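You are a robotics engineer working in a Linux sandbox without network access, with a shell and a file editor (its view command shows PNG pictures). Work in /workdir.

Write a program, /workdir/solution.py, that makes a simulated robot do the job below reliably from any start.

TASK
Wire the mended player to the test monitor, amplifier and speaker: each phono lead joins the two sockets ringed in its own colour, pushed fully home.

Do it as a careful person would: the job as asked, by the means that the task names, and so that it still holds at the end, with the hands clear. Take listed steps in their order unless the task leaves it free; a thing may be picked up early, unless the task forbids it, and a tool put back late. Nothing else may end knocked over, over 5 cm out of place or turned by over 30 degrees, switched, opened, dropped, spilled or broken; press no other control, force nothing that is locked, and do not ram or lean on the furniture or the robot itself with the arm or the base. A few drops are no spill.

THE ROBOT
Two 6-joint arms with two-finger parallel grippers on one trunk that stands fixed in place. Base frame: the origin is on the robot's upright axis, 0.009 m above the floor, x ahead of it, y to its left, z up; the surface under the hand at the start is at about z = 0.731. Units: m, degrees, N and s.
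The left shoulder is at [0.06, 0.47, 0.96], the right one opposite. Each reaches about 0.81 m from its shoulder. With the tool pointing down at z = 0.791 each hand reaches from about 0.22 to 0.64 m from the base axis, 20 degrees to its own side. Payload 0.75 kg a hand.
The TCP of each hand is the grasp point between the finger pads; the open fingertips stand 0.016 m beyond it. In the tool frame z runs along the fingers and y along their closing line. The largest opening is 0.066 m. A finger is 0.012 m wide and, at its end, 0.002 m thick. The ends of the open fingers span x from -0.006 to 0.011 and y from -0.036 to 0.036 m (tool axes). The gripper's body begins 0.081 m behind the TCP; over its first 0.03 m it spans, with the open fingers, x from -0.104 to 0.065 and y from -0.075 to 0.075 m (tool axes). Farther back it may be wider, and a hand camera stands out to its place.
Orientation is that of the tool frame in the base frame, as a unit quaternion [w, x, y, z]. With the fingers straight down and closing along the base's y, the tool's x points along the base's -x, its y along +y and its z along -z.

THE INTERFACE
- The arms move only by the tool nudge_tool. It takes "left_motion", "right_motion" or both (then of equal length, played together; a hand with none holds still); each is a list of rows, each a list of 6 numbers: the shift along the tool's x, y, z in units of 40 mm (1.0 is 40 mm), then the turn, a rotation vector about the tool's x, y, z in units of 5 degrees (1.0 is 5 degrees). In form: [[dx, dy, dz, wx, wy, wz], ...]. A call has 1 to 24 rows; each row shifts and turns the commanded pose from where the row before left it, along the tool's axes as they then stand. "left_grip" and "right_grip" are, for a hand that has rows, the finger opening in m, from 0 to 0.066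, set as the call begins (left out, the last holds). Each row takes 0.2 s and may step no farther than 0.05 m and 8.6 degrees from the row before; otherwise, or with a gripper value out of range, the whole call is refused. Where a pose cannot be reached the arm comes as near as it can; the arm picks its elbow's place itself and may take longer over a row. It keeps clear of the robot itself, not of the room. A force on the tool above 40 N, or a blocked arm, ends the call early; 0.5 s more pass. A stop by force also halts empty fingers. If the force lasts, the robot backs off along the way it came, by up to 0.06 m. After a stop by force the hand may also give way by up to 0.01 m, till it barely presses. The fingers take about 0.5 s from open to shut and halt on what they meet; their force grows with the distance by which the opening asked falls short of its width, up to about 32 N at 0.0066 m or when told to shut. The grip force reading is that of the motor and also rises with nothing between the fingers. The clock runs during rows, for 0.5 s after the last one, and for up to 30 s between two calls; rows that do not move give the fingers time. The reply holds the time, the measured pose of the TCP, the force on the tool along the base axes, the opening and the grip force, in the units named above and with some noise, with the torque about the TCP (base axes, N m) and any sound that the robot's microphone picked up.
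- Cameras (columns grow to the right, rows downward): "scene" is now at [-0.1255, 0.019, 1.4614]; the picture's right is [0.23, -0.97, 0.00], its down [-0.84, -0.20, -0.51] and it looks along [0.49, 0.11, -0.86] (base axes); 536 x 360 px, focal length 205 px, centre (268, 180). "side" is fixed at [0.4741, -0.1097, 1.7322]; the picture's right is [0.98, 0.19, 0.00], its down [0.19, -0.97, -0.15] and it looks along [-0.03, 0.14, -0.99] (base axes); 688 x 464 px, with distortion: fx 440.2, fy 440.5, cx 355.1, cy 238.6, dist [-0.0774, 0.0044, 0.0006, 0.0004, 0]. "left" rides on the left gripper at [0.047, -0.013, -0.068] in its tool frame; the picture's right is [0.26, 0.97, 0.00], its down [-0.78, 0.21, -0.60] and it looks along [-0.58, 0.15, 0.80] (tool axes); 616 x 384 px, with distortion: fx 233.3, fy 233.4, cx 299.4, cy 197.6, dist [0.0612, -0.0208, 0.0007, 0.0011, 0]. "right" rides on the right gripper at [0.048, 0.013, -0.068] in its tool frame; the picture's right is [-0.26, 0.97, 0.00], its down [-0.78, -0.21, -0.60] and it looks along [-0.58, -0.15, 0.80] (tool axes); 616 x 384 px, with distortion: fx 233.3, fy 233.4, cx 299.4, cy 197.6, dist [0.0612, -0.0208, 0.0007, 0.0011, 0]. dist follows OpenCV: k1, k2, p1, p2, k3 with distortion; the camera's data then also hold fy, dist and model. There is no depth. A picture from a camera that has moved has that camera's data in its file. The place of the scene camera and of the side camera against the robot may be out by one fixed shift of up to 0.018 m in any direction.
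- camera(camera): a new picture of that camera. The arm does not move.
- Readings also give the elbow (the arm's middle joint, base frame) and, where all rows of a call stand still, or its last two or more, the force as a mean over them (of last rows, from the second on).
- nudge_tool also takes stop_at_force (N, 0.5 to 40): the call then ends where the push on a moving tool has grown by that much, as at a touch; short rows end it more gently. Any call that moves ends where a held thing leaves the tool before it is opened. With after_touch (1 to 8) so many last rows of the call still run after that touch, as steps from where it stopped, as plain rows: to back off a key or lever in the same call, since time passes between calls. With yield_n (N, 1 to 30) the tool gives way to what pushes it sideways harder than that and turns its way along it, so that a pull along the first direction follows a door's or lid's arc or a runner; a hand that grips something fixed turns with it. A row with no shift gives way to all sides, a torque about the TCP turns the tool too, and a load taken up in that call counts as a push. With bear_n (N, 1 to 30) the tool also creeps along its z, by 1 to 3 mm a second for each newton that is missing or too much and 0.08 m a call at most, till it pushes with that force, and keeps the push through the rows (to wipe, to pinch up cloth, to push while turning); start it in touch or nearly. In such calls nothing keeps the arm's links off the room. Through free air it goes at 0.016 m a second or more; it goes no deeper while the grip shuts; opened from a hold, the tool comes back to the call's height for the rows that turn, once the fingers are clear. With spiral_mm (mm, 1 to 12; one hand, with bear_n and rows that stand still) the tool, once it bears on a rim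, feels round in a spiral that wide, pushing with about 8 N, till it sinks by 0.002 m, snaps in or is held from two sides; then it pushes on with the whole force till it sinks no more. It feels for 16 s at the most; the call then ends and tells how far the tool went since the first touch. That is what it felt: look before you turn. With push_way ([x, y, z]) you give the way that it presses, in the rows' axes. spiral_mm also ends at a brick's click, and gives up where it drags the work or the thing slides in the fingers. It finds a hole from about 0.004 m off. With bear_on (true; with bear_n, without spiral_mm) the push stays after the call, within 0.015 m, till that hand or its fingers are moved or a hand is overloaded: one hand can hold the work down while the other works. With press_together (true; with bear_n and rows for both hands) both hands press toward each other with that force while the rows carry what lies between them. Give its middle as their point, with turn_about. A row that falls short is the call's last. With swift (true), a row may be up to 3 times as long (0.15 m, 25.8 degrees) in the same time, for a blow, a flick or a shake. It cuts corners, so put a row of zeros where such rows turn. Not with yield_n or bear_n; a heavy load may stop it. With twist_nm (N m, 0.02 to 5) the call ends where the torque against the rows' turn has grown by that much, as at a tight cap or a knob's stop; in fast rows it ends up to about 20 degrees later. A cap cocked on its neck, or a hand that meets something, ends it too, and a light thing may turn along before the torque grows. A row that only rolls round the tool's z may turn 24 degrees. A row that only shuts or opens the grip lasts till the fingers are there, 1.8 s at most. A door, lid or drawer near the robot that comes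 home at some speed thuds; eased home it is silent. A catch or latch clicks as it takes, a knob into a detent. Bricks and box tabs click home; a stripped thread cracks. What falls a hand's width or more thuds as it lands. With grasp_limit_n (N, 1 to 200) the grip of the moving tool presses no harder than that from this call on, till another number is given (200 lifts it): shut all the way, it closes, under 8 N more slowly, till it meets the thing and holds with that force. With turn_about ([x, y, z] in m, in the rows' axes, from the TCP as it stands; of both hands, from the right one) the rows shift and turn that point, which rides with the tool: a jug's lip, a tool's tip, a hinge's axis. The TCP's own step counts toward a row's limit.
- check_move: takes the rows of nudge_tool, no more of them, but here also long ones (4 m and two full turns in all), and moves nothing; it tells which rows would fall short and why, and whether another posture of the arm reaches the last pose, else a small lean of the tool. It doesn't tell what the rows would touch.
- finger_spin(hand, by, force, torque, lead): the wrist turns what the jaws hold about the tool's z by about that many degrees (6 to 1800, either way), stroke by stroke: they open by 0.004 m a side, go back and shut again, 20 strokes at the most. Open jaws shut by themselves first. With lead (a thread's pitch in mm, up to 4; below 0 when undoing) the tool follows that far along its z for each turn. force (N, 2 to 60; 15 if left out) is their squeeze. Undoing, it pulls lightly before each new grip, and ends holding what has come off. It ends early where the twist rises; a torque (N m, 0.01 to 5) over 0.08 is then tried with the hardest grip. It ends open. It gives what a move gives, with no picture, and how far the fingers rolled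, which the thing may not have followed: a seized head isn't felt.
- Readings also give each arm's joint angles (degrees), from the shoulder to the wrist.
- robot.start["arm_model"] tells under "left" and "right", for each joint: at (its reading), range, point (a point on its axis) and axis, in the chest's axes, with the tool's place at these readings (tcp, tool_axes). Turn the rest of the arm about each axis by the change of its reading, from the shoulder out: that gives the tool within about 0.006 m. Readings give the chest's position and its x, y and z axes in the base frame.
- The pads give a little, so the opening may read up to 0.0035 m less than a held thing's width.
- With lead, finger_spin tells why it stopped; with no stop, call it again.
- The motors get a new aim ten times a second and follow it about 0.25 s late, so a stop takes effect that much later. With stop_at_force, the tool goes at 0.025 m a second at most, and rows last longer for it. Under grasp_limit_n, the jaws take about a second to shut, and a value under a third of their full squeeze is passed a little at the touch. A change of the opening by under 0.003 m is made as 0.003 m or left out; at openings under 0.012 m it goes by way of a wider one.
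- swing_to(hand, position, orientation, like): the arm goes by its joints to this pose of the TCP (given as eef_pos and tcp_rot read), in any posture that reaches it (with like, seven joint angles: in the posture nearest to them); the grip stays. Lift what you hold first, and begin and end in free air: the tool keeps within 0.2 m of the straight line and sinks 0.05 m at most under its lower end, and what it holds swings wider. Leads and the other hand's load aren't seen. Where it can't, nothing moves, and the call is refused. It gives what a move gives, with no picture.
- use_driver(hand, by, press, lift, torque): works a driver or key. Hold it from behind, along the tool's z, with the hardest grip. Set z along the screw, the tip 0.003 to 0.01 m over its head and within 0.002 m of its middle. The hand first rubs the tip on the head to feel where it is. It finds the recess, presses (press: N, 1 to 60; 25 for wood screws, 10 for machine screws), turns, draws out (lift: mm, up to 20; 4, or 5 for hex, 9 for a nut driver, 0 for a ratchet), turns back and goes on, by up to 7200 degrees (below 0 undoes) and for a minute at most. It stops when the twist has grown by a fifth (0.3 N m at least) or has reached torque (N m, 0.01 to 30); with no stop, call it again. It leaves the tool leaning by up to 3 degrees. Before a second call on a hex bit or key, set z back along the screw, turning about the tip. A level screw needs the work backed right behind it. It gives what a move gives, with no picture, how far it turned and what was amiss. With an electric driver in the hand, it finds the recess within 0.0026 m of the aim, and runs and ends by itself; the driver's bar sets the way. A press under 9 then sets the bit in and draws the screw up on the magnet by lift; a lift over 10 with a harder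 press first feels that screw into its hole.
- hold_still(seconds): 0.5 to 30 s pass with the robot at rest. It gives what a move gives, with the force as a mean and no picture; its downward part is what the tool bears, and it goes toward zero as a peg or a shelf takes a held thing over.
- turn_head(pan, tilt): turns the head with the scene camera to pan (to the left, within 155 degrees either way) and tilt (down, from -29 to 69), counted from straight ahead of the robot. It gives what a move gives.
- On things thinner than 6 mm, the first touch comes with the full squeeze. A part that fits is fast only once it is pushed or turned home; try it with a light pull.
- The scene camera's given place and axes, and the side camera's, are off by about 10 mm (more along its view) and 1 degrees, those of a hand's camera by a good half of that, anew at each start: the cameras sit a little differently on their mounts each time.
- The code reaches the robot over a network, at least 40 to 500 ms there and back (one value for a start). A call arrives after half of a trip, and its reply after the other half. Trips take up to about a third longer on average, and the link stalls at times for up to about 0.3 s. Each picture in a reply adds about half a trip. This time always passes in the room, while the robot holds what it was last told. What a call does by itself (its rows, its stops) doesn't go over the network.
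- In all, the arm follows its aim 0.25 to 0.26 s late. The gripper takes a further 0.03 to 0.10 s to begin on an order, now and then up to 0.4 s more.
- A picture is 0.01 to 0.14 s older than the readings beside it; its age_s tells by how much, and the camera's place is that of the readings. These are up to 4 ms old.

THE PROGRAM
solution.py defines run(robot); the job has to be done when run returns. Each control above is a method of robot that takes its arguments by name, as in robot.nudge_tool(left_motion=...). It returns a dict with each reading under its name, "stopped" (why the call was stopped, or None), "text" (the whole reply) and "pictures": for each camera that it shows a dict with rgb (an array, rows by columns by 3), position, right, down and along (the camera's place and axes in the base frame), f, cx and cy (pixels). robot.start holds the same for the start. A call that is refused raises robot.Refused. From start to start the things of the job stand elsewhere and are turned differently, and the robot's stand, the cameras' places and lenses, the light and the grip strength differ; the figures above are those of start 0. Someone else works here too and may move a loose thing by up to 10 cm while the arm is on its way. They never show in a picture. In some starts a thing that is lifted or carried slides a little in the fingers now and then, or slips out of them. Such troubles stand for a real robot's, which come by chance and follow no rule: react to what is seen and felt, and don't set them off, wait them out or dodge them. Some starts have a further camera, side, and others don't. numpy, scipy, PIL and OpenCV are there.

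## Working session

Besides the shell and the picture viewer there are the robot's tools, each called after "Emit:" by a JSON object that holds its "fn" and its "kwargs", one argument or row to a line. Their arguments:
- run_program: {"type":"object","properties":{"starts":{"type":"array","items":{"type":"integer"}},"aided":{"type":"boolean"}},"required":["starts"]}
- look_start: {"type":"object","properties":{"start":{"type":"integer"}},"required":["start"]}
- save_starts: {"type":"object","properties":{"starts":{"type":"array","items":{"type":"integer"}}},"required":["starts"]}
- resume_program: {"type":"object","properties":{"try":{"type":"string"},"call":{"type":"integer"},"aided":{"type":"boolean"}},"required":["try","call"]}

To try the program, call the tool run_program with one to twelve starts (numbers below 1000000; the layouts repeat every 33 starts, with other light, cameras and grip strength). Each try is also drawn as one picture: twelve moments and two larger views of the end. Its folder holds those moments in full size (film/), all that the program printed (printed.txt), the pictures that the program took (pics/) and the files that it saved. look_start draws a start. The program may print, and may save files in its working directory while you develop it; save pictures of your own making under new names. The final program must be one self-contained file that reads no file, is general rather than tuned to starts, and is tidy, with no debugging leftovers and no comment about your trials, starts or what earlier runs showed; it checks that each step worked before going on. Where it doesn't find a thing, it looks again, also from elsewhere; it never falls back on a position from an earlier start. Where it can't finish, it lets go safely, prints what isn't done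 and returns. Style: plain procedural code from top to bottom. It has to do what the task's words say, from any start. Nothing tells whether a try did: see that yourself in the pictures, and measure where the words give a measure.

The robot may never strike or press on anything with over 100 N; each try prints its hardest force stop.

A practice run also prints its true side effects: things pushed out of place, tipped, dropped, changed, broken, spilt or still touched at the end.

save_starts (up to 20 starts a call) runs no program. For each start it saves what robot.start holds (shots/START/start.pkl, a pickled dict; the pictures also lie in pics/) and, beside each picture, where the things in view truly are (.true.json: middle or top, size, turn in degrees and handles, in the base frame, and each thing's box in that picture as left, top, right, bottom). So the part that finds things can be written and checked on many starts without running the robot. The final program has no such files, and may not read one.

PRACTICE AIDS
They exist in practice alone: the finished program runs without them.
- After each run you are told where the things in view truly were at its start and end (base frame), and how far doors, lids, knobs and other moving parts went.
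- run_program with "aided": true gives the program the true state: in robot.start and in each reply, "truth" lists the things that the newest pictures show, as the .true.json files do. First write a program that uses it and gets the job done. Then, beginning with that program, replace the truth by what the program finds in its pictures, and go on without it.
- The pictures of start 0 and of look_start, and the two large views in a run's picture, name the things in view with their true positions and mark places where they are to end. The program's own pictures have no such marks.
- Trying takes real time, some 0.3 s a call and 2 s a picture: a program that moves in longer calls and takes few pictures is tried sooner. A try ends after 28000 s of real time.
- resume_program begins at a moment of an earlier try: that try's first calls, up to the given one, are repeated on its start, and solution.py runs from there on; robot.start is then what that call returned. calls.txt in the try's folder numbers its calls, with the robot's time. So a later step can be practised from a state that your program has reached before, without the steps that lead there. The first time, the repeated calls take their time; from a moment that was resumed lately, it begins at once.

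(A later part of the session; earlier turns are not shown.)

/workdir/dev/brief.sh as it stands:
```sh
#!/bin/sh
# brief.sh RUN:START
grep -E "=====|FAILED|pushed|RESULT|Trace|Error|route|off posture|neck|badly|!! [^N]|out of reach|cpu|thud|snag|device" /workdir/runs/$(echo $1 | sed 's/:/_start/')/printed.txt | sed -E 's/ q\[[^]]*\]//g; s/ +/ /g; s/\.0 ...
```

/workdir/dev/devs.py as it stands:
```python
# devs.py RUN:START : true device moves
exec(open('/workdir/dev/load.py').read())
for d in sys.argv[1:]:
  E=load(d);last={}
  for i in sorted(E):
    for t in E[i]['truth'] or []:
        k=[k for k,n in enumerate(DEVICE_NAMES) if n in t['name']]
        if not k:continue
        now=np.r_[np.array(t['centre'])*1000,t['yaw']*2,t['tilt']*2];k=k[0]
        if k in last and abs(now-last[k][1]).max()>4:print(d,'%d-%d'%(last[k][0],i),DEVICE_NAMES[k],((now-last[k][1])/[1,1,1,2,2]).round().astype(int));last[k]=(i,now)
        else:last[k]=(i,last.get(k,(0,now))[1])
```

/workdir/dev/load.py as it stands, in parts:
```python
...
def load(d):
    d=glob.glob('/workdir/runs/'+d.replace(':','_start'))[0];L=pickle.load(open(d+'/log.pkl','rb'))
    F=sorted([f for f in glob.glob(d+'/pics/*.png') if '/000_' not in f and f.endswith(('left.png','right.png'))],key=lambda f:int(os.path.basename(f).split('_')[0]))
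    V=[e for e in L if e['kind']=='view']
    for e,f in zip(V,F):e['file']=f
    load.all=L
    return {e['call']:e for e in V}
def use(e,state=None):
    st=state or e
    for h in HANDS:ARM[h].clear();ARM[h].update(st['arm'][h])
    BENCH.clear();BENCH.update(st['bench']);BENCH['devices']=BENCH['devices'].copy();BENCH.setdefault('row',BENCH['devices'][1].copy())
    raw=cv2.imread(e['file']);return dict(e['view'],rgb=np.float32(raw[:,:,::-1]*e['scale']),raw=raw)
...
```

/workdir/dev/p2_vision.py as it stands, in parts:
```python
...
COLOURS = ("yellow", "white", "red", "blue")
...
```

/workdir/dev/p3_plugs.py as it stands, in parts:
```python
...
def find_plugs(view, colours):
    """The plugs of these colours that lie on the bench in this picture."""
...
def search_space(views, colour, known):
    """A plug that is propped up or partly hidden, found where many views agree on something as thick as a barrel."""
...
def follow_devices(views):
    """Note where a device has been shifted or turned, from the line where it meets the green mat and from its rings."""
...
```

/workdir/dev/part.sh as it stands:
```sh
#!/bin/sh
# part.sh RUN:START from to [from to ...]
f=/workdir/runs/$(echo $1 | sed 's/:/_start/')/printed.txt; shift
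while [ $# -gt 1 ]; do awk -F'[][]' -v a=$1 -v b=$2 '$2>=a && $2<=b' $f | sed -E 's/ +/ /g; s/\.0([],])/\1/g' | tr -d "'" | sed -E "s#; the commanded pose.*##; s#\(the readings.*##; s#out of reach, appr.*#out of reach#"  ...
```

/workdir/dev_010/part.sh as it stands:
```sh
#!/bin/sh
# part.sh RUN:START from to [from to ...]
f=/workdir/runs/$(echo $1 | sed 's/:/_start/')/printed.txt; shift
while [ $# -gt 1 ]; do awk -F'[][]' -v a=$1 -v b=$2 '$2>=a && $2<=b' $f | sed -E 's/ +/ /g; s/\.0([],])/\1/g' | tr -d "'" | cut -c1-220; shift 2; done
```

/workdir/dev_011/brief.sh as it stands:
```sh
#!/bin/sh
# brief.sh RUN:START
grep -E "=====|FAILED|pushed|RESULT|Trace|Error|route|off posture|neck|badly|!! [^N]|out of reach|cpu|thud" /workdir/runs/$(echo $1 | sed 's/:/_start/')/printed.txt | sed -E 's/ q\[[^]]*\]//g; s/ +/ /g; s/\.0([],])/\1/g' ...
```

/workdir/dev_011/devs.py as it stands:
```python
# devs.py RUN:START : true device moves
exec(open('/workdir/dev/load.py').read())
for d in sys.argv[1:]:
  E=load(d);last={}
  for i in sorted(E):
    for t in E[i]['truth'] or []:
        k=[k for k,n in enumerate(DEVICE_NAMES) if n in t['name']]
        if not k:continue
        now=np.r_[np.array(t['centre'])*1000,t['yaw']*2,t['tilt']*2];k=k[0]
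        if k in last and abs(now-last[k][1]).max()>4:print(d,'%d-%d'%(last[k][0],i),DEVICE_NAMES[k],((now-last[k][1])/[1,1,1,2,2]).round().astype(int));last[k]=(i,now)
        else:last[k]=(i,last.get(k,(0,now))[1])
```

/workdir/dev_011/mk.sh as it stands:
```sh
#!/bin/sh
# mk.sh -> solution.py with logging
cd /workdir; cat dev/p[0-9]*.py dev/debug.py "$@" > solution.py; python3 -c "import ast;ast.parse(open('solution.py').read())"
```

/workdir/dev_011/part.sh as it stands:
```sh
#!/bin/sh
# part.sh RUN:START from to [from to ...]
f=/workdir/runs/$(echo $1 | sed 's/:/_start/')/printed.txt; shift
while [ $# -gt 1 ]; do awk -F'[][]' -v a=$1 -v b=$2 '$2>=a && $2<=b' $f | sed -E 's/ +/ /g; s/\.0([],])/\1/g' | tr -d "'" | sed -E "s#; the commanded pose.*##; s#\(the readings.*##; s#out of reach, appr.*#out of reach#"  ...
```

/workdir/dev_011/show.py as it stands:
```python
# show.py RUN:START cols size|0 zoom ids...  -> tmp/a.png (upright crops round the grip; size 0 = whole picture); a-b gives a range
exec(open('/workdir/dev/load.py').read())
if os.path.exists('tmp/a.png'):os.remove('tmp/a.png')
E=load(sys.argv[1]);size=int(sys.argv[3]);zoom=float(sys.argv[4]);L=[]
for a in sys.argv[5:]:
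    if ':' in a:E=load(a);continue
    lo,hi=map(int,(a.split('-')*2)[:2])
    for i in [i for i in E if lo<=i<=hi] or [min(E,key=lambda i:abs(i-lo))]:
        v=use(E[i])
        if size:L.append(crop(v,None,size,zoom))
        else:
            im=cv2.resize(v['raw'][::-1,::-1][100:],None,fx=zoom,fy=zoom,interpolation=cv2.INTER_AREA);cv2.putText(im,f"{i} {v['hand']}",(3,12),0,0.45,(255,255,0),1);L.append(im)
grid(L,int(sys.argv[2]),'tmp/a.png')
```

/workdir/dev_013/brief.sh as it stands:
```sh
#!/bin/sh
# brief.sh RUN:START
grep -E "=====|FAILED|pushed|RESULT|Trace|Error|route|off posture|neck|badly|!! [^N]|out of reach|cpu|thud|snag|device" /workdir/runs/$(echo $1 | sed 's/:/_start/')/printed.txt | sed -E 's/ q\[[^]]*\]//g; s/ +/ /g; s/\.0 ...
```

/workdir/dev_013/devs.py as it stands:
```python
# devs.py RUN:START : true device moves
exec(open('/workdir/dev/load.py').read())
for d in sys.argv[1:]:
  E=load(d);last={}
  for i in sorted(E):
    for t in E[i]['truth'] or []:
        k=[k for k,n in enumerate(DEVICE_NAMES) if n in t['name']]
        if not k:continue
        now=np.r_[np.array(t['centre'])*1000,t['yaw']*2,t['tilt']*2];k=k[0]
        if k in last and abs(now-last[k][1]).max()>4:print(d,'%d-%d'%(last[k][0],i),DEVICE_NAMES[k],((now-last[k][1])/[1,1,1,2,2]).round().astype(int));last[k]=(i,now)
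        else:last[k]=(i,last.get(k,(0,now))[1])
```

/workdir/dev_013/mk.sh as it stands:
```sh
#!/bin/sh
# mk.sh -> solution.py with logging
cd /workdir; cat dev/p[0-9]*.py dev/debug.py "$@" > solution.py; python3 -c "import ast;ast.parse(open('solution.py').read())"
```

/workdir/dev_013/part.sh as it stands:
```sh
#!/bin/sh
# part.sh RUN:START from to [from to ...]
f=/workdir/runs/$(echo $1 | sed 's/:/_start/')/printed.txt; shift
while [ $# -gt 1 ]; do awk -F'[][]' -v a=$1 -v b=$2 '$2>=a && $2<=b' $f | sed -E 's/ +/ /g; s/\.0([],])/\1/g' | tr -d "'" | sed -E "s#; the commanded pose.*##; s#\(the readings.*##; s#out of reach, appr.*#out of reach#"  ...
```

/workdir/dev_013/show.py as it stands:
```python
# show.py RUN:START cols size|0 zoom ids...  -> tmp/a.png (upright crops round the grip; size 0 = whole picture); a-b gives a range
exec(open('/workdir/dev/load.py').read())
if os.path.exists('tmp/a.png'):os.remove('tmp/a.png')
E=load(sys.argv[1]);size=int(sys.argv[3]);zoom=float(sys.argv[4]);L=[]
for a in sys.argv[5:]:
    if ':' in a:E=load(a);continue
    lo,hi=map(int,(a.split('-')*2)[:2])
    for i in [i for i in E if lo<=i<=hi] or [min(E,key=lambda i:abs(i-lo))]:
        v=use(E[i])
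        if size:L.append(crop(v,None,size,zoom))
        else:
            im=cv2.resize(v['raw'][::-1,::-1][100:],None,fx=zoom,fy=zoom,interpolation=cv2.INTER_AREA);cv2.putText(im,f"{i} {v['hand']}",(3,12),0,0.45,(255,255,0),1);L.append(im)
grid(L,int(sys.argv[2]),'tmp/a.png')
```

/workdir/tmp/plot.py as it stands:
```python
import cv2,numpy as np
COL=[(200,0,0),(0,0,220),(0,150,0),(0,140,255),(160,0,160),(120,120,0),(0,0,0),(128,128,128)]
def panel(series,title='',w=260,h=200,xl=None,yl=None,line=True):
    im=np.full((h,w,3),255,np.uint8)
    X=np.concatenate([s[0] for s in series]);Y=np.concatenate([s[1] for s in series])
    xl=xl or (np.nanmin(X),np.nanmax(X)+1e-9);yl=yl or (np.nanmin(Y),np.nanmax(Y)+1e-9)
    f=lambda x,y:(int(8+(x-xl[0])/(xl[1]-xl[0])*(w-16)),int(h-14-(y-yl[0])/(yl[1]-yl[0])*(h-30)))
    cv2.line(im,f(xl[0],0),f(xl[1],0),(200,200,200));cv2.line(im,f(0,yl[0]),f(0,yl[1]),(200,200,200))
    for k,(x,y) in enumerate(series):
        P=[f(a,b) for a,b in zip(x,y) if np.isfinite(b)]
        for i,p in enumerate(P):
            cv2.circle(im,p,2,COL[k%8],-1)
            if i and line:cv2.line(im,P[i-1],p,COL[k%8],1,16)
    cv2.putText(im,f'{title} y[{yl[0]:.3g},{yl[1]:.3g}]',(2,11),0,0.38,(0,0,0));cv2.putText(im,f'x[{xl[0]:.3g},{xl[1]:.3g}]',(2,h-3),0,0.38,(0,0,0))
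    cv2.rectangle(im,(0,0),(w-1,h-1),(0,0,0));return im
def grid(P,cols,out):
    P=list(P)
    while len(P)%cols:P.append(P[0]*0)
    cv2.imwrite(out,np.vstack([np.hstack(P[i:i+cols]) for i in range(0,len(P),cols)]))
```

View /workdir/runs/014_start20/film.png

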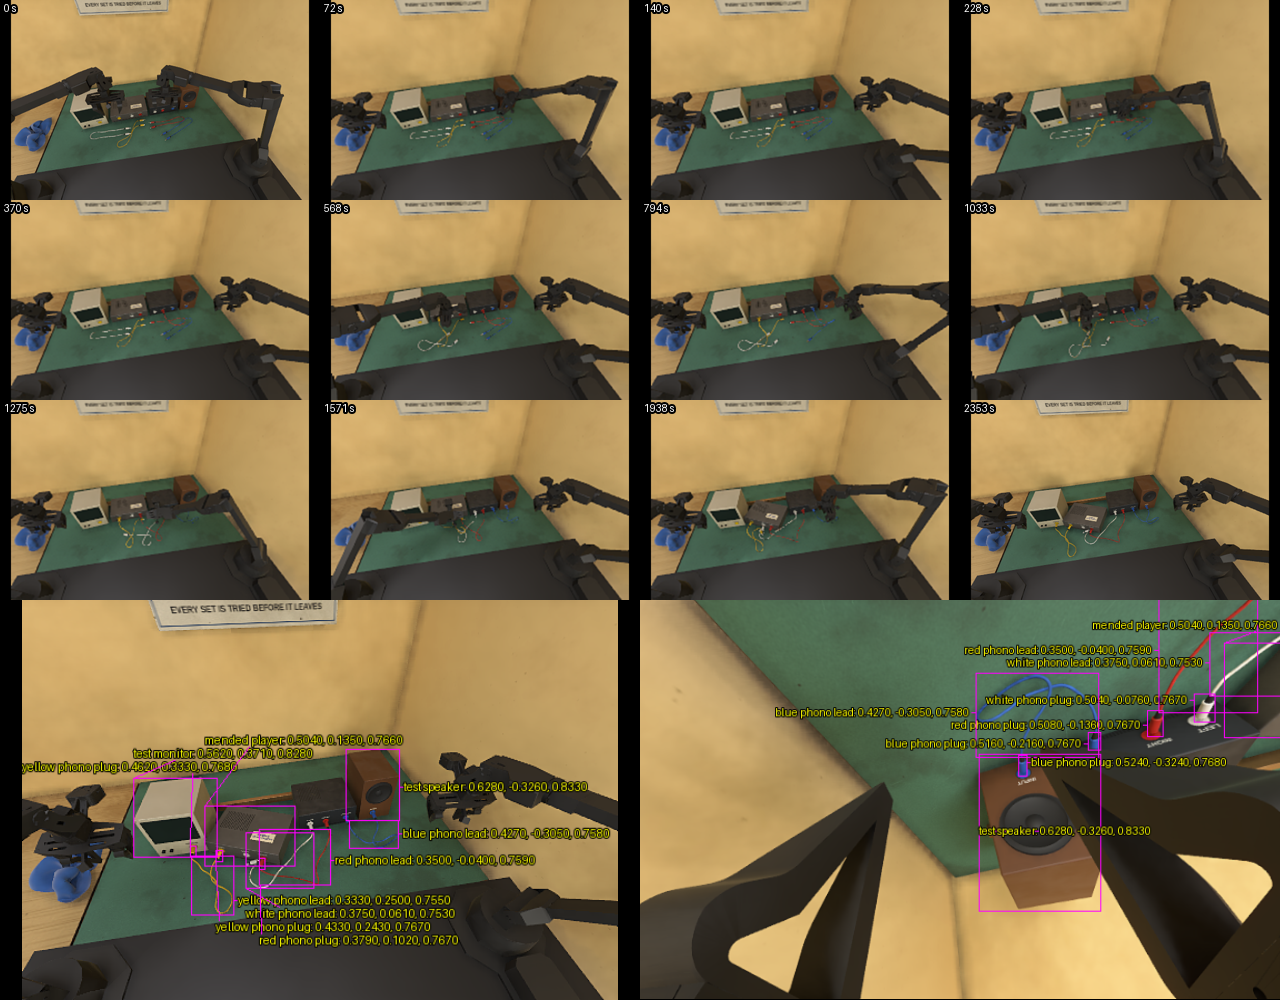

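```bash
cd /workdir && sh dev/part.sh 014:20 46 81 870 896 | cut -c1-200; python3 dev/show.py 014:20 3 0 0.8 44 47-55 871-886
```

```text
[46] scan 8 of 8 b(351,-111,113) b(312,-131,117) y(440,31,-86) w(384,133,-90 c0.5) w(428,133,-90) r(412,-45,101) y(484,33,-87) r(454,-44,88 c0.1)
[46] ===== left 30/40/10 c2.1 q[-49 50 79 25 23 -20] (yellow, [484, 33], -87) -> left 30/0/0 c0.0 q[ -47 24 140 103 22 -148] (yellow, [342, 279], 0)
[48] look 1 [0.7 0.8 0.1] 6.334 [ 1.4 0.1 -0.2] 1.0 1.0 0.636
[50] look 1 [-1.2 0.8 1.4] 7.72 [ 0.6 0.1 -0.7] 1.0 1.0 0.468
[52] look 0 [ 0.4 -0.3 -0.5] 7.26 [ 0.3 0. -0.3] 1.0 1.0 0.551
[53] shut 0.0 [-4.4 3.2 6. ] [ 2. -2.8 7.1]
[55] FAILED pick
[81] search yellow [489.9 28.3 736.6] [ 0.2 -1. 0.1] 6.0 0.927 [0.52, 0.08, 0.33]
[81] scan 8 of 8 b(351,-112,113) b(312,-132,117) w(428,133,-89) r(412,-46,102) y(441,30,-82) r(454,-44,88 c0.2) w(384,133,-90 c0.7) y(490,28,-77 c0.2 A)
[81] ===== right 35/0/0 c0.0 q[ 39 48 84 50 42 -100] (red, [412, -46], 102) -> right 35/None/0 c1.7 q[ 45 42 90 -49 29 79] 5
[870] search yellow [497.1 28.9 736.1] [-0.5 -0.9 0. ] 5.501 0.927 [0.52, 0.26, 0.06]
[870] scan 1 of 1 y(497,29,-118 c1.0 u0.04 A)
[870] ===== left 30/140/-10 c4.7 q[-54 60 58 35 51 -98] (yellow, [497, 29], -118) -> left 30/180/0 c0.0 q[ -51 49 80 19 76 -150] (yellow, [371, 182], -90)
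[873] look 1 [ 0.4 -0. -0. ] 7.15 [-1. 0.6 0.6] 0.969 0.938 0.737
[875] look 1 [-0.5 -0.1 0.6] 7.787 [ 0.5 -0.3 -1.4] 1.0 0.969 0.496
[878] look 0 [ 0.1 0.1 -0.1] 7.691 [-0.2 0.1 0. ] 1.0 0.969 0.496
[879] shut 11.0 [-1.4 2.4 7.6] [-0.2 -0.8 3.7]
[881] held [2. 0.2 0.8] [-2.5 -8.9 -2.8] 0.704 0.731 7
[881] route left [np.float64(0.5), np.float64(1.25), np.float64(1.15), np.float64(1.05), np.float64(1.14), np.float64(1.13), np.float64(1.14), np.float64(1.01)] [ -51. 44. 80. 18. 81. -149.]
[885] snag [ 3.3 -0.9 1.2] [ 6.2 -22.2 -10.9]
[896] device 0.26 -38.0 -12.033 0.585 0.001
[896] scan 1 of 1 y(425,78,-165)
[896] ===== left -20/20/0 c2.6 q[-55 54 68 23 61 78] (yellow, [425, 78], -165) -> left -20/0/0 c0.0 q[-56 47 83 12 68 28] (yellow, [334, 138], -90)
```

View /workdir/tmp/a.png

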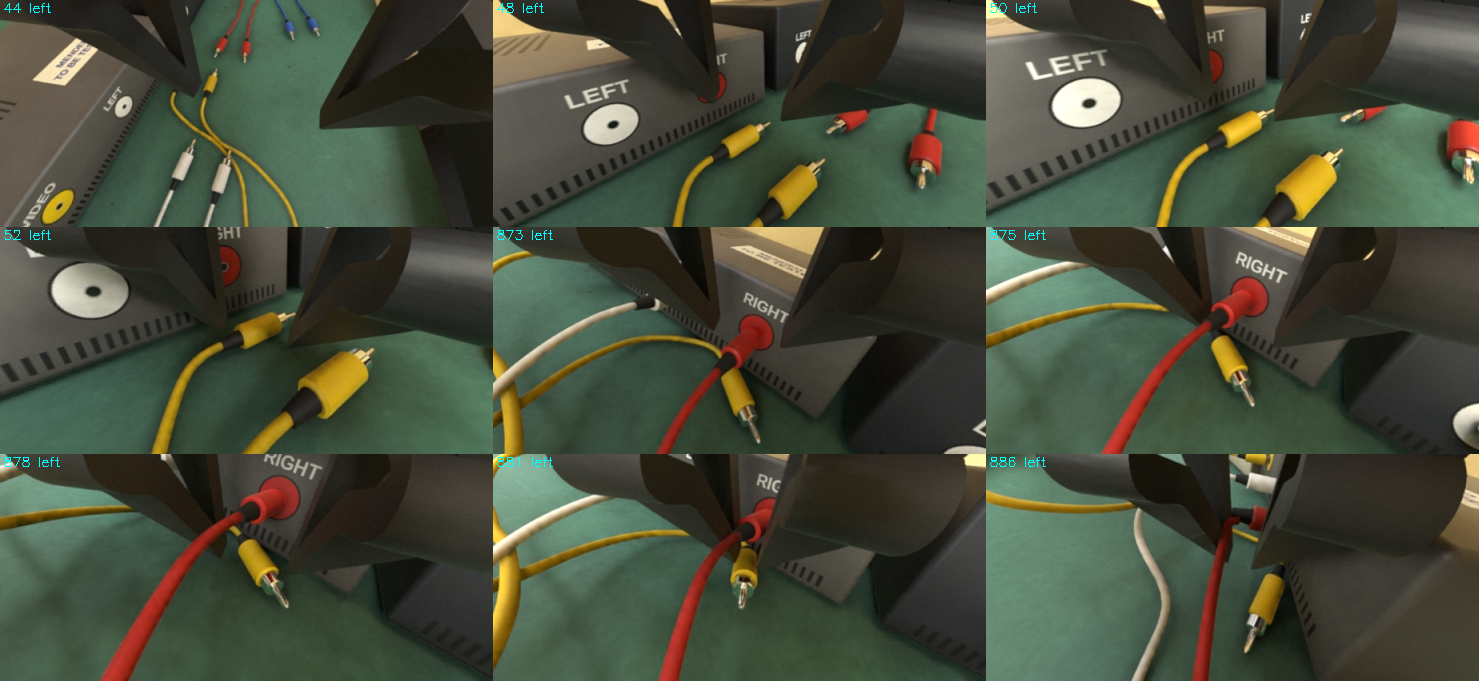

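```bash
cd /workdir && for s in 17 18; do echo "--- $s"; sh dev/brief.sh 014:$s 140; python3 dev/devs.py 014:$s; done; grep -a " scan \| search" runs/014_start17/printed.txt | cut -c1-220
```

```text
--- 17
[86] ===== left 30/0/0 c0.0 (white, [482, 16], -62) -> left 30/0/0 c0.0 (white, [374, 0], 0)
[162] ===== left 35/-15/0 c0.2 (white, [442, -5], -61) -> left 35/None/-12 c1.2 2
[238] pushed 39 6.492 16.159 [-16. -5.3 1.1] home
[294] ===== left 43/0/0 c0.0 (yellow, [418, 164], -66) -> left 43/None/0 c0.7 1
[369] !! stopped in row 4 (left hand): the arm was blocked; the commanded pose is now the measured one [stopped in row 4 (left hand): the ar
[370] pushed 32 -7.67 25.04 [-1.2 1.4 2.5] stuck
--- 18
[45] ===== left 35/15/0 c0.5 (white, [498, -10], -70) -> left 35/None/0 c2.9 2
[107] pushed 32 3.364 13.23 [-11.3 -9.3 1. ] home
[122] ===== right 43/160/0 c0.4 (white, [458, -25], -69) -> right 43/180/0 c0.0 (white, [416, -202], -90)
[152] ===== right 35/0/0 c0.0 (red, [467, -131], 93) -> right 35/None/24 c1.7 3
[226] pushed 37 1.955 18.731 [-20. -4. 2.3] home
[236] ===== right 43/-15/0 c0.2 (red, [517, -126], 82) -> right 43/None/0 c0.7 5
[288] pushed 16 -1.136 10.671 [-9.7 0.9 -0.2] home
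[303] device 0.17 1.0 -3.008 0.887 0.783
[303] ===== right 35/15/0 c0.6 (white, [434, -188], -94) -> right 35/None/0 c0.6 4
[356] pushed 27 0.862 17.873 [-20.8 -2.9 3.5] home
[387] ===== left 35/0/0 c0.0 (yellow, [347, 35], -117) -> left 35/None/0 c0.7 1
[458] pushed 34 1.43 22.243 [-25.5 -2. -3. ] home
[468] device 0.22 0.0 -3.008 0.391 0.29
[489] ===== left 43/0/0 c0.0 (yellow, [315, 73], -121) -> left 43/None/0 c0.7 0
[548] pushed 19 -0.132 15.565 [-11.1 -4.7 0.8] home
[579] ===== right 35/15/0 c0.2 (blue, [305, -99], 73) -> right 35/None/0 c0.9 6
[633] pushed 21 1.246 18.582 [-21. -3.2 2.2] home
[637] device 0.22 0.0 3.008 0.502 0.385
[664] ===== right 43/0/0 c0.0 (blue, [341, -112], 109) -> right 43/None/-12 c1.1 7
[688] snag [-2.3 -0. 0.4] [ 2.5 5.6 -4.8]
[690] FAILED push
[701] ===== right 43/0/0 c0.0 (blue, [393, -176], 98) -> right 43/None/-12 c1.5 7
[725] snag [-2.6 -0.3 0.4] [ 1.1 7.9 -7.3]
[727] FAILED push
[739] ===== right 43/0/0 c0.0 (blue, [429, -210], 96) -> DRAW
[745] !! stopped in row 3 (right hand): the force on the tool passed its limit at 41 N (the readings are from after the stop); the commanded
[748] !! stopped in row 4 (right hand): the force on the tool passed its limit at 43 N (the readings are from after the stop); the commanded
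[751] !! stopped in row 3 (right hand): the force on the tool passed its limit at 45 N (the readings are from after the stop); the commanded
[796] ===== right 43/-15/0 c0.2 (blue, [463, -148], 98) -> right 43/None/-12 c1.9 7
[838] badly held True
[838] FAILED push
[844] !! None ["right hand out of reach, approached as far as the arm can: row 9 (row 9: the arm cant take that pose from this posture; shor
[850] ===== right 43/0/0 c0.0 (blue, [521, -258], 78) -> right 43/None/-12 c2.3 7
[853] FAILED pick
[880] ===== right 0/180/0 c0.0 (blue, [504, -259], 88) -> right 0/180/0 c0.0 (blue, [450, -319], 90)
[922] ===== right 43/0/0 c0.0 (blue, [455, -327], 23) -> right 43/None/-12 c2.3 7
[968] pushed 15 -0.289 15.105 [-13.8 -1. 0.1] home
[994] RESULT {2: home, 3: home, 5: home, 4: home, 1: home, 0: home, 6: home, 7: home}
[994] cpu 117.997
[61]  search red [ 539.  -216.4  752.7] [-0.4  0.9 -0. ] 3.283 0.938 [0.43, 0.38, 0.01]
[61]  search red [ 499.2 -233.6  752.4] [-0.3  0.9 -0.1] 2.839 1.0 [0.46, 0.41, 0.05]
[61]  search red [ 568.9 -194.6  788.6] [ 0.5  0.3 -0.8] 2.367 0.49 [0.02, 0.02, 0.05]
[61]  search red [561.3 -31.  790.2] [ 0.2  0.1 -1. ] 1.614 0.429 [0.0, 0.0, 0.0]
[61]  search red [ 538.7 -217.1  753.5] [-0.3  0.9 -0.1] 1.4 0.984 [0.44, 0.37]
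[86]  search red [ 539.4 -216.4  752.6] [-0.4  0.9 -0. ] 7.03 0.99 [0.45, 0.44, 0.39]
[86]  search red [ 575.4 -197.1  784.6] [ 0.2  0.3 -0.9] 4.855 0.488 [0.0, 0.0, 0.0]
[86]  search red [561.5 -28.6 787.4] [-0.6 -0.8  0.2] 2.414 0.457 [0.0, 0.0, 0.01]
[86]  search red [ 539.  -216.7  753.1] [-0.3  0.9 -0. ] 2.117 1.0 [0.45, 0.44, 0.4]
[86] scan 7 of 8 b(337,-69,62) b(376,-90,62) y(377,144,-66 c1.0) y(418,163,-66 c1.0) w(482,16,-62) r(499,-233,112 c0.9) w(443,-5,-62)
[137]  search red [ 539.5 -216.8  752.3] [-0.3  0.9 -0.1] 3.582 0.865 [0.45, 0.4, 0.01]
[137]  search red [ 499.1 -233.8  752.7] [-0.3  0.9 -0.1] 3.543 1.0 [0.46, 0.42, 0.05]
[137]  search red [ 567.4 -191.6  787.4] [ 0.7 -0.7 -0.1] 2.298 0.484 [0.03, 0.06, 0.0]
[137]  search red [563.  -30.3 789.1] [ 0.2  0.1 -1. ] 1.609 0.488 [0.0, 0.0, 0.0]
[137]  search red [ 539.3 -217.1  752.9] [-0.3  1.  -0.1] 1.284 0.984 [0.45, 0.37]
[162]  search red [ 539.9 -216.6  752. ] [-0.3  0.9 -0.1] 7.829 0.99 [0.45, 0.45, 0.41]
[162]  search red [ 576.2 -197.3  783.4] [-0.1 -0.5  0.9] 4.632 0.402 [0.06, 0.05, 0.0]
[162]  search red [ 539.6 -216.9  752.5] [-0.3  0.9 -0.1] 2.452 1.0 [0.45, 0.46, 0.4]
[162]  search red [561.3 -28.8 787.5] [-0.6 -0.8  0.2] 2.338 0.455 [0.0, 0.0, 0.01]
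[162] scan 7 of 8 b(337,-68,62) b(376,-90,62) r(499,-233,112 c1.0) y(418,163,-66) y(379,145,-65 c0.2) w(442,-5,-61) w(376,-8,-25)
[269]  search red [ 499.4 -233.6  752.2] [-0.3  0.9 -0.1] 3.492 1.0 [0.47, 0.4, 0.05]
[269]  search red [ 569.2 -194.5  788.4] [ 0.5  0.3 -0.8] 2.456 0.458 [0.02, 0.02, 0.05]
[269]  search red [565.5 -26.6 788.4] [ 0.3  0.2 -0.9] 2.209 0.417 [0.0, 0.0, 0.0]
[269]  search red [ 539.8 -216.5  752.2] [-0.4  0.9 -0. ] 1.256 1.0 [0.46, 0.39]
[294] scan 7 of 7 b(337,-68,62) b(376,-90,61) r(499,-233,113 c1.0) y(379,146,-60 c0.1) w(380,-27,-88) y(418,164,-66 c0.2) r(541,-217,-81 c0.8)
[401]  search yellow [535.  122.  750.7] [-0.9  0.4 -0.1] 6.477 0.802 [0.02, 0.03, 0.0]
[401]  search red [ 499.2 -233.8  752.4] [-0.3  0.9 -0. ] 3.438 0.99 [0.47, 0.38, 0.05]
[401]  search red [ 539.4 -216.8  752.3] [-0.3  0.9 -0.1] 3.372 0.885 [0.46, 0.36, 0.01]
[401]  search red [ 499.2 -233.8  752.4] [-0.3  0.9 -0. ] 3.438 0.99 [0.47, 0.38, 0.05]
[401]  search red [ 574.6 -196.5  785.3] [-0.2 -0.3  0.9] 2.24 0.479 [0.0, 0.0, 0.0]
[401]  search red [562.8 -25.7 785.8] [ 0.5  0.8 -0.5] 1.2 0.453 [0.0, 0.0]
[401]  search red [552.3 -23.5 793.1] [ 0.7  0.6 -0.4] 1.2 0.453 [0.01, 0.0]
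[426]  search yellow [534.5 122.2 751.2] [-0.9  0.4 -0.2] 10.117 0.833 [0.02, 0.02, 0.03]Traceback (most recent call last):
  File "/workdir/dev/devs.py", line 4, in <module>
    E=load(d);last={}
  File "<string>", line 8, in load
FileNotFoundError: [Errno 2] No such file or directory: '/workdir/runs/014_start17/log.pkl'
```

```bash
cd /workdir && ls runs/014_start17/ runs/014_start17/pics | head -30; tail -5 runs/014_start17/calls.txt | cut -c1-200; cat dev/load.py; sh dev/part.sh 014:17 294 380 | cut -c1-170
```

```text
runs/014_start17/:
calls.txt
film
film.png
pics
printed.txt
solution.py

runs/014_start17/pics:
000_left.json
000_left.png
000_right.json
000_right.png
000_scene.json
000_scene.png
000_side.json
000_side.png
002_left.json
002_left.png
006_left.json
006_left.png
008_left.json
008_left.png
011_right.json
011_right.png
015_right.json
015_right.png
017_right.json
017_right.png
020_left.json
422 926.7 s camera
423 930.1 s nudge_tool
424 930.2 s camera
425 933.7 s nudge_tool
426 933.8 s camera
# exec(open('dev/load.py').read()); E=load('007_start0') -> {call id: entry}; v=use(E[id]) restores ARM/BENCH and gives the view
import pickle,glob,os,sys,time
for _f in sorted(glob.glob('/workdir/dev/p[0-9]*.py')):exec(open(_f).read())
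exec(open('/workdir/tmp/plot.py').read())
np.set_printoptions(precision=2,suppress=True,linewidth=200)
DEBUG=KEEP=lambda *a,**k:0
def load(d):
    d=glob.glob('/workdir/runs/'+d.replace(':','_start'))[0];L=pickle.load(open(d+'/log.pkl','rb'))
    F=sorted([f for f in glob.glob(d+'/pics/*.png') if '/000_' not in f and f.endswith(('left.png','right.png'))],key=lambda f:int(os.path.basename(f).split('_')[0]))
    V=[e for e in L if e['kind']=='view']
    for e,f in zip(V,F):e['file']=f
    load.all=L
    return {e['call']:e for e in V}
def use(e,state=None):
    st=state or e
    for h in HANDS:ARM[h].clear();ARM[h].update(st['arm'][h])
    BENCH.clear();BENCH.update(st['bench']);BENCH['devices']=BENCH['devices'].copy();BENCH.setdefault('row',BENCH['devices'][1].copy())
    raw=cv2.imread(e['file']);return dict(e['view'],rgb=np.float32(raw[:,:,::-1]*e['scale']),raw=raw)
def crop(v,c=None,size=160,zoom=2,marks=(),text=''):
    c=np.round(pixels(v,ARM[v['hand']]['mount'],np.array([0.004,0,0.0135])) if c is None else c)
    im=cv2.resize(cv2.getRectSubPix(v['raw'],(size+1,size+1),tuple(map(float,c))),None,fx=zoom,fy=zoom,interpolation=cv2.INTER_CUBIC)
    for k,m in enumerate(marks):
        for q in np.reshape(m,(-1,2)):cv2.circle(im,tuple(np.round(((q-c+size/2+.5)*zoom-.5)*16).astype(int)),16,[(255,0,255),(255,255,0),(0,255,0)][k%3],-1,16,4)
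    im=np.ascontiguousarray(im[::-1,::-1]);cv2.putText(im,f"{v.get('id','')} {text}",(3,12),0,0.42,(255,255,0),1);return im
[294] scan 7 of 7 b(337,-68,62) b(376,-90,61) r(499,-233,113 c1.0) y(379,146,-60 c0.1) w(380,-27,-88) y(418,164,-66 c0.2) r(541,-217,-81 c0.8)
[294] ===== left 43/0/0 c0.0 q[-30 33 121 66 -26 -36] (yellow, [418, 164], -66) -> left 43/None/0 c0.7 q[ -46 45 83 -120 -36 86] 1
[297] look 0 [-0.5 -1. -0.2] 5.967 [-1. -0.1 6.1] 0.75 0.75 -1.218
[299] look 0 [-0.5 0.7 0.7] 6.697 [ 0.2 0.1 -0.3] 0.688 0.656 -1.254
[303] look 0 [-0.5 1. 0.4] 7.069 [ 0.6 0.1 -1.8] 0.625 0.0 -1.304
[304] shut 11.1 [-1. 1. 4.5] [-1. 1.6 -0. ]
[306] held [ 0.6 -0.4 -0.4] [0.8 0.5 0.9] 0.714 1.133 7
[325] ring [-5.8 4. 0.1] 48 3
[328] held [ 3.2 0.7 -0.9] [6.6 0.7 5.8] 0.8 1.273 7
[330] ring [-5.1 4. -0.4] 0
[369] !! stopped in row 4 (left hand): the arm was blocked
[370] pushed 32 -7.67 25.04 [-1.2 1.4 2.5] stuck
```

```bash
cd /workdir && rm -f tmp/a.png && python3 - <<'E'
exec(open('dev/load.py').read())
F={int(os.path.basename(f).split('_')[0]):f for f in glob.glob('runs/014_start17/pics/*.png') if f.endswith(('left.png','right.png'))}
L=[]
for i in (297,303,306,325,328,330,374,376,378,57,59,61):
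    k=min(F,key=lambda k:abs(k-i));im=cv2.imread(F[k])[::-1,::-1][100:]
    im=cv2.resize(im,None,fx=0.8,fy=0.8,interpolation=cv2.INTER_AREA);cv2.putText(im,str(k),(3,12),0,0.45,(255,255,0),1);L.append(im)
grid(L,3,'tmp/a.png')
E
```

```text
(no output)
```

View /workdir/tmp/a.png

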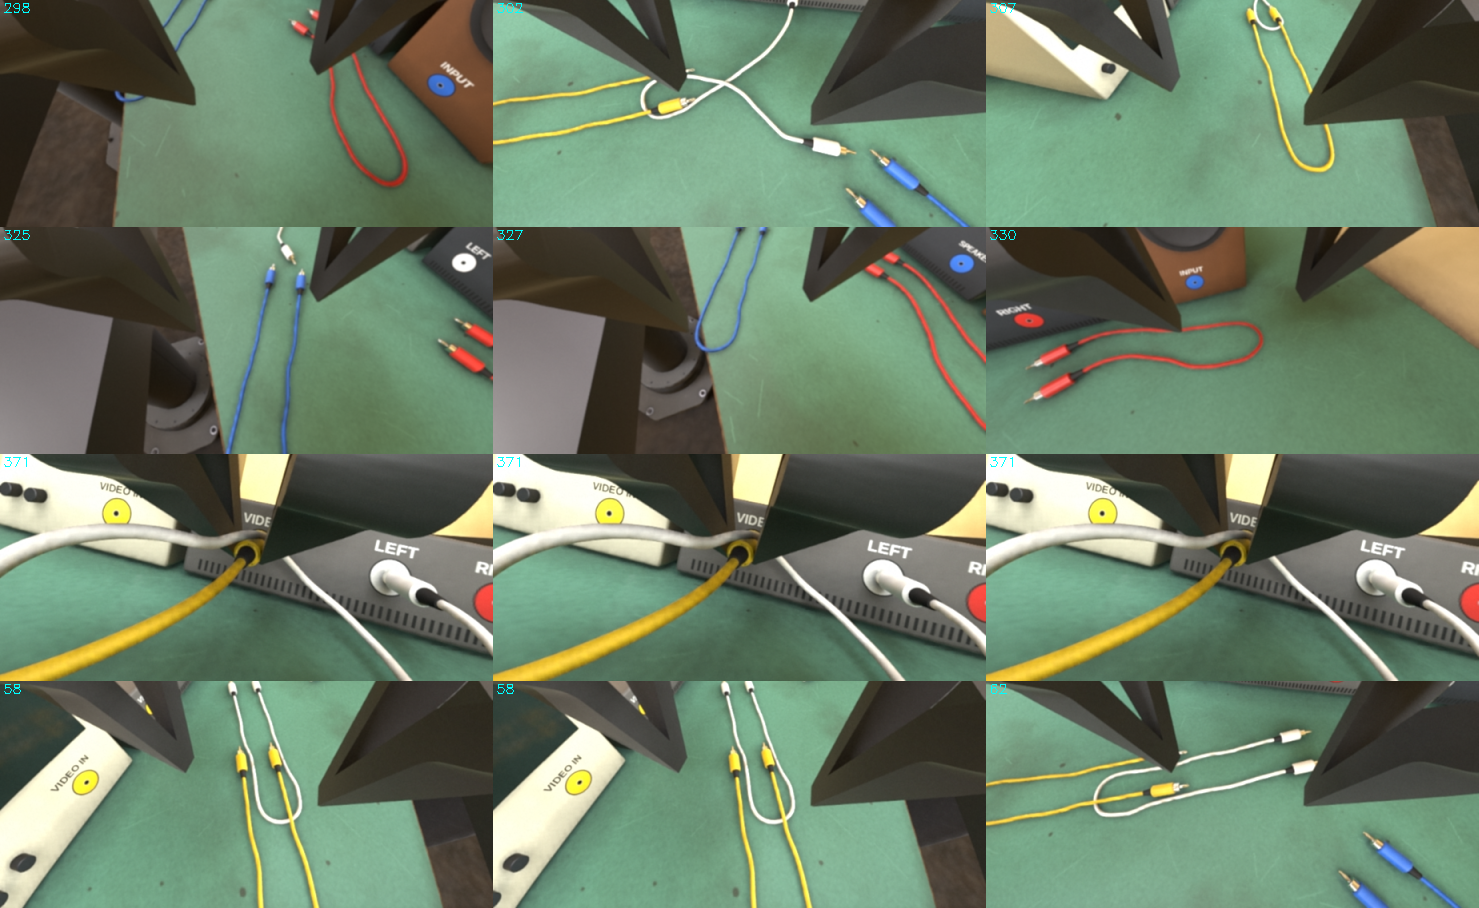

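```bash
cd /workdir && rm -f tmp/a.png && python3 - <<'E'
exec(open('dev/load.py').read())
F={int(os.path.basename(f).split('_')[0]):f for f in glob.glob('runs/014_start17/pics/*.png') if f.endswith(('left.png','right.png'))}
L=[];K=[k for k in sorted(F) if 332<k<425];print(K)
for k in K[:12]:
    im=cv2.imread(F[k])[::-1,::-1][100:]
    im=cv2.resize(im,None,fx=0.8,fy=0.8,interpolation=cv2.INTER_AREA);cv2.putText(im,str(k),(3,12),0,0.45,(255,255,0),1);L.append(im)
grid(L,3,'tmp/a.png')
E
```

```text
[334, 337, 339, 343, 346, 366, 369, 371, 417, 421, 423]
```

View /workdir/tmp/a.png

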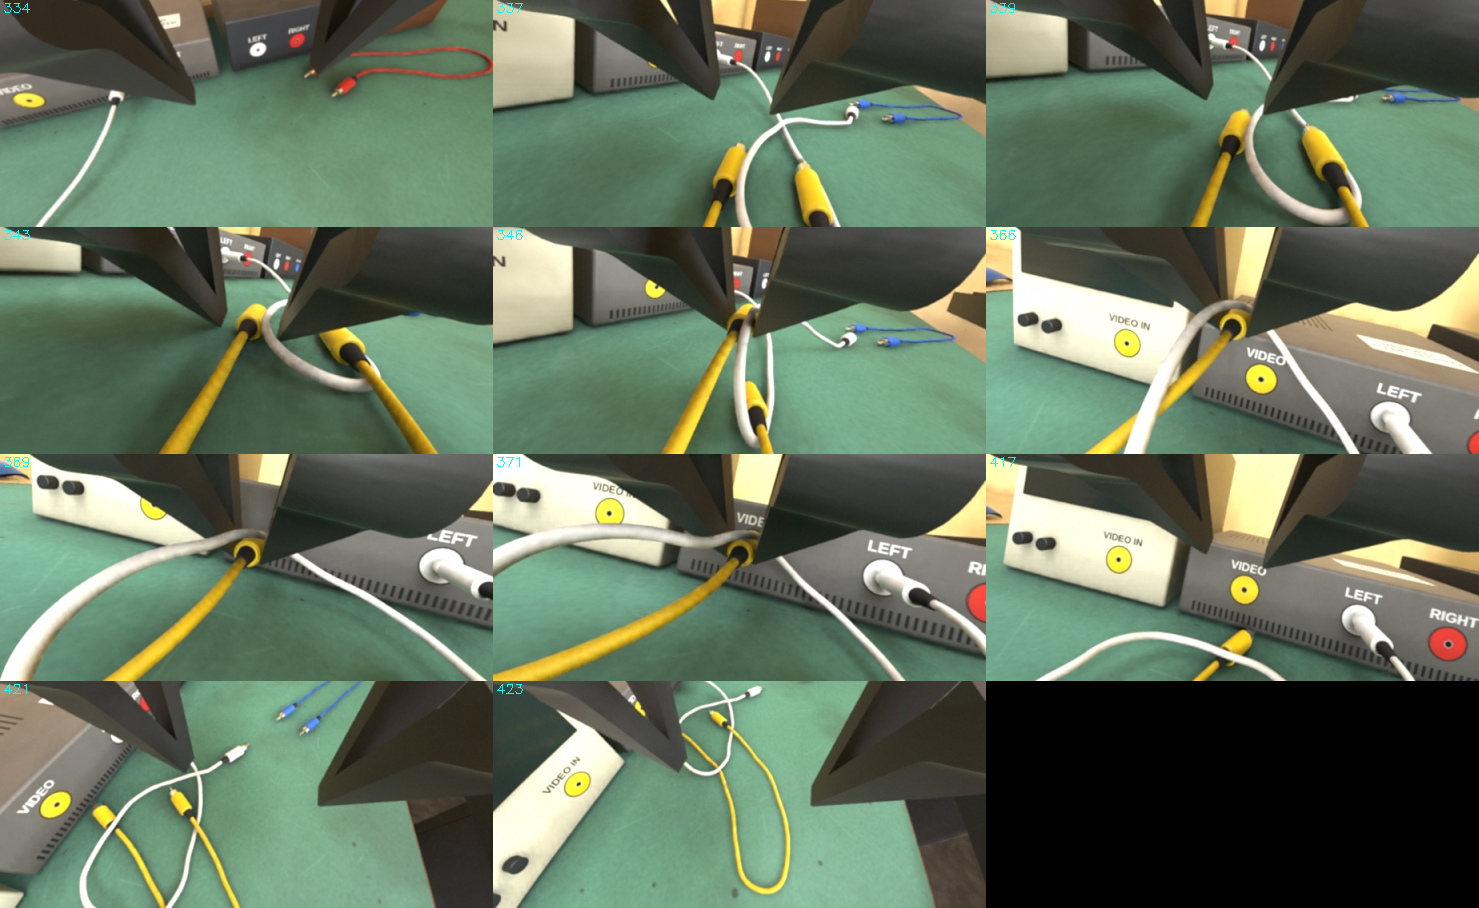

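```bash
cd /workdir && cp -r dev dev_014 && cat > solution.py <<'E'
import resource, time
import cv2, numpy as np
def run(robot):
    for n in ("RLIMIT_CPU", "RLIMIT_AS", "RLIMIT_DATA", "RLIMIT_FSIZE"):
        print(n, resource.getrlimit(getattr(resource, n)))
    print("rss MB", resource.getrusage(resource.RUSAGE_SELF).ru_maxrss / 1024, "cpu", time.process_time(), "cv threads", cv2.getNumThreads())
E
grep -a "pushed" runs/01[0-4]*/printed.txt | grep -a "stuck\|missed" | sed 's#runs/##; s#/printed.txt##' | cut -c1-110
```

```text
011_start1:[511]  pushed 21 -6.012 4.891 [-4.1 -3.5 -0.5] stuck
011_start3:[477]  pushed 23 -6.166 4.613 [ 1.1 -8.4 -1.7] stuck
011_start3:[608]  pushed 8 -7.776 4.486 [-0.4 -6.7  0. ] missed
011_start3:[666]  pushed 30 29.691 8.192 [-3.  -9.3 -0.1] stuck
011_start5:[551]  pushed 18 -8.101 5.652 [-2.2 -0.3 -2.8] stuck
011_start6:[251]  pushed 33 6.673 11.058 [-0.5  1.   3.2] missed
011_start6:[1022]  pushed 21 -6.603 5.01 [-6.2 -1.7 -1.9] stuck
011_start7:[832]  pushed 21 -4.4 5.729 [-9.3 -1.   6.3] stuck
011_start9:[581]  pushed 27 -8.224 4.529 [-0.1 -8.4 -1.5] stuck
011_start9:[607]  pushed 13 -8.338 4.505 [ -0.8 -10.7  -4.6] missed
013_start11:[476]  pushed 54 23.931 20.803 [-1.   1.  -0.5] stuck
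013_start16:[127]  pushed 31 9.21 11.085 [ 0.3 -8.1 -5.3] missed
013_start21:[493]  pushed 28 17.917 14.727 [-17.4   2.   -3.1] missed
013_start21:[1008]  pushed 9 -2.248 12.461 [-3.4 -1.6  5. ] stuck
013_start21:[1083]  pushed 4 -0.282 5.164 [ 0.1 -1.3  3.8] stuck
013_start21:[1123]  pushed 9 3.08 13.954 [1.5 0.1 0.2] stuck
013_start29:[599]  pushed 33 -8.287 22.154 [ 2.5 -3.7 -0.8] stuck
013_start6:[334]  pushed 22 12.602 4.409 [-4.5 -0.2 -3.8] missed
013_start6:[702]  pushed 30 -3.546 21.617 [ 0.8 -1.8  2.9] stuck
013_start7:[638]  pushed 46 25.716 16.79 [-17.2  -2.5  -3.6] stuck
014_start11:[640]  pushed 24 15.726 4.637 [-6.6  1.3 -2.4] missed
014_start17:[370]  pushed 32 -7.67 25.04 [-1.2  1.4  2.5] stuck
014_start20:[795]  pushed 41 1.199 21.812 [ 0.5 -1.5 -0.7] stuck
014_start23:[818]  pushed 40 -4.808 18.521 [-3.6  4.4  0.3] stuck
```

Emit:
{"fn": "run_program", "kwargs": {
  "starts": [17],
  "aided": true
}}

```text
start 17: the program ran to its end; ended at 0 s after 0 calls; force stops 0; side effects: none; picture: runs/015_start17/film.png
truly, at the start (base frame, m): yellow phono lead middle [0.33, 0.285, 0.751]; yellow phono plug middle [0.369, 0.151, 0.754], turned 89.0 degrees; yellow phono plug middle [0.409, 0.17, 0.754], turned 11.0 degrees; white phono lead middle [0.39, 0.134, 0.75]; white phono plug middle [0.437, 0.003, 0.754], turned -149.0 degrees; white phono plug middle [0.475, 0.024, 0.754], turned 23.0 degrees; red phono lead middle [0.514, -0.342, 0.75]; red phono plug middle [0.495, -0.221, 0.754], turned 22.0 degrees; red phono plug middle [0.535, -0.203, 0.754], turned -154.0 degrees; blue phono lead middle [0.287, -0.191, 0.75]; blue phono plug middle [0.331, -0.059, 0.754], turned 153.0 degrees; blue phono plug middle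 [0.37, -0.079, 0.754], turned 153.0 degrees; test amplifier middle [0.66, -0.188, 0.791], turned -86.0 degrees; test speaker middle [0.67, -0.378, 0.849], turned -86.0 degrees; test monitor middle [0.625, 0.295, 0.844], turned -86.0 degrees; mended player middle [0.643, 0.066, 0.782], turned -86.0 degrees
truly, at the end (base frame, m): yellow phono lead middle [0.33, 0.285, 0.751]; yellow phono plug middle [0.369, 0.151, 0.754], turned 89.0 degrees; yellow phono plug middle [0.409, 0.17, 0.754], turned 11.0 degrees; white phono lead middle [0.39, 0.134, 0.75]; white phono plug middle [0.437, 0.003, 0.754], turned -149.0 degrees; white phono plug middle [0.475, 0.024, 0.754], turned 23.0 degrees; red phono lead middle [0.514, -0.342, 0.75]; red phono plug middle [0.495, -0.221, 0.754], turned 22.0 degrees; red phono plug middle [0.535, -0.203, 0.754], turned -154.0 degrees; blue phono lead middle [0.287, -0.191, 0.75]; blue phono plug middle [0.331, -0.059, 0.754], turned 153.0 degrees; blue phono plug middle [0.37, -0.079, 0.754], turned 153.0 degrees; test amplifier middle [0.66, -0.188, 0.791], turned -86.0 degrees; test speaker middle [0.67, -0.378, 0.849], turned -86.0 degrees; test monitor middle [0.625, 0.295, 0.844], turned -86.0 degrees; mended player middle [0.643, 0.066, 0.782], turned -86.0 degrees
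RLIMIT_CPU (-1, -1)
RLIMIT_AS (-1, -1)
RLIMIT_DATA (-1, -1)
RLIMIT_FSIZE (-1, -1)
rss MB 54.38671875 cpu 0.150214437 cv threads 2
```

```bash
cd /workdir && sh dev/mk.sh; free -m; cat /sys/fs/cgroup/memory.max /sys/fs/cgroup/memory.events 2>/dev/null; cat > tmp/t60.py <<'E'
exec(open('dev/load.py').read())
import resource
E=load('014:20');ids=[i for i in E if 927<i<=953];print(len(ids))
def rss():return resource.getrusage(resource.RUSAGE_SELF).ru_maxrss//1024
print(rss())
for rep in range(4):
    V=[use(E[i]) for i in ids];t=time.process_time()
    follow_devices(V);print('follow',rss(),time.process_time()-t)
    [find_plugs(v,COLOURS) for v in V];print('find',rss(),time.process_time()-t)
    search_space(V,'yellow',[]);print('search',rss(),time.process_time()-t)
E
python3 tmp/t60.py
```

```text
               total        used        free      shared  buff/cache   available
Mem:            3984         376        3404          13         438        3607
Swap:              0           0           0
10
109
follow 182 0.491006756
find 252 8.745733972
search 435 11.858336139
follow 435 0.42314462599999914
find 435 8.39000063
search 448 11.536168992
follow 448 0.4474786110000011
find 448 8.651352032999998
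search 448 11.805436817000004
follow 448 0.4594469179999976
find 448 8.978640099000003
search 475 12.188572944
```

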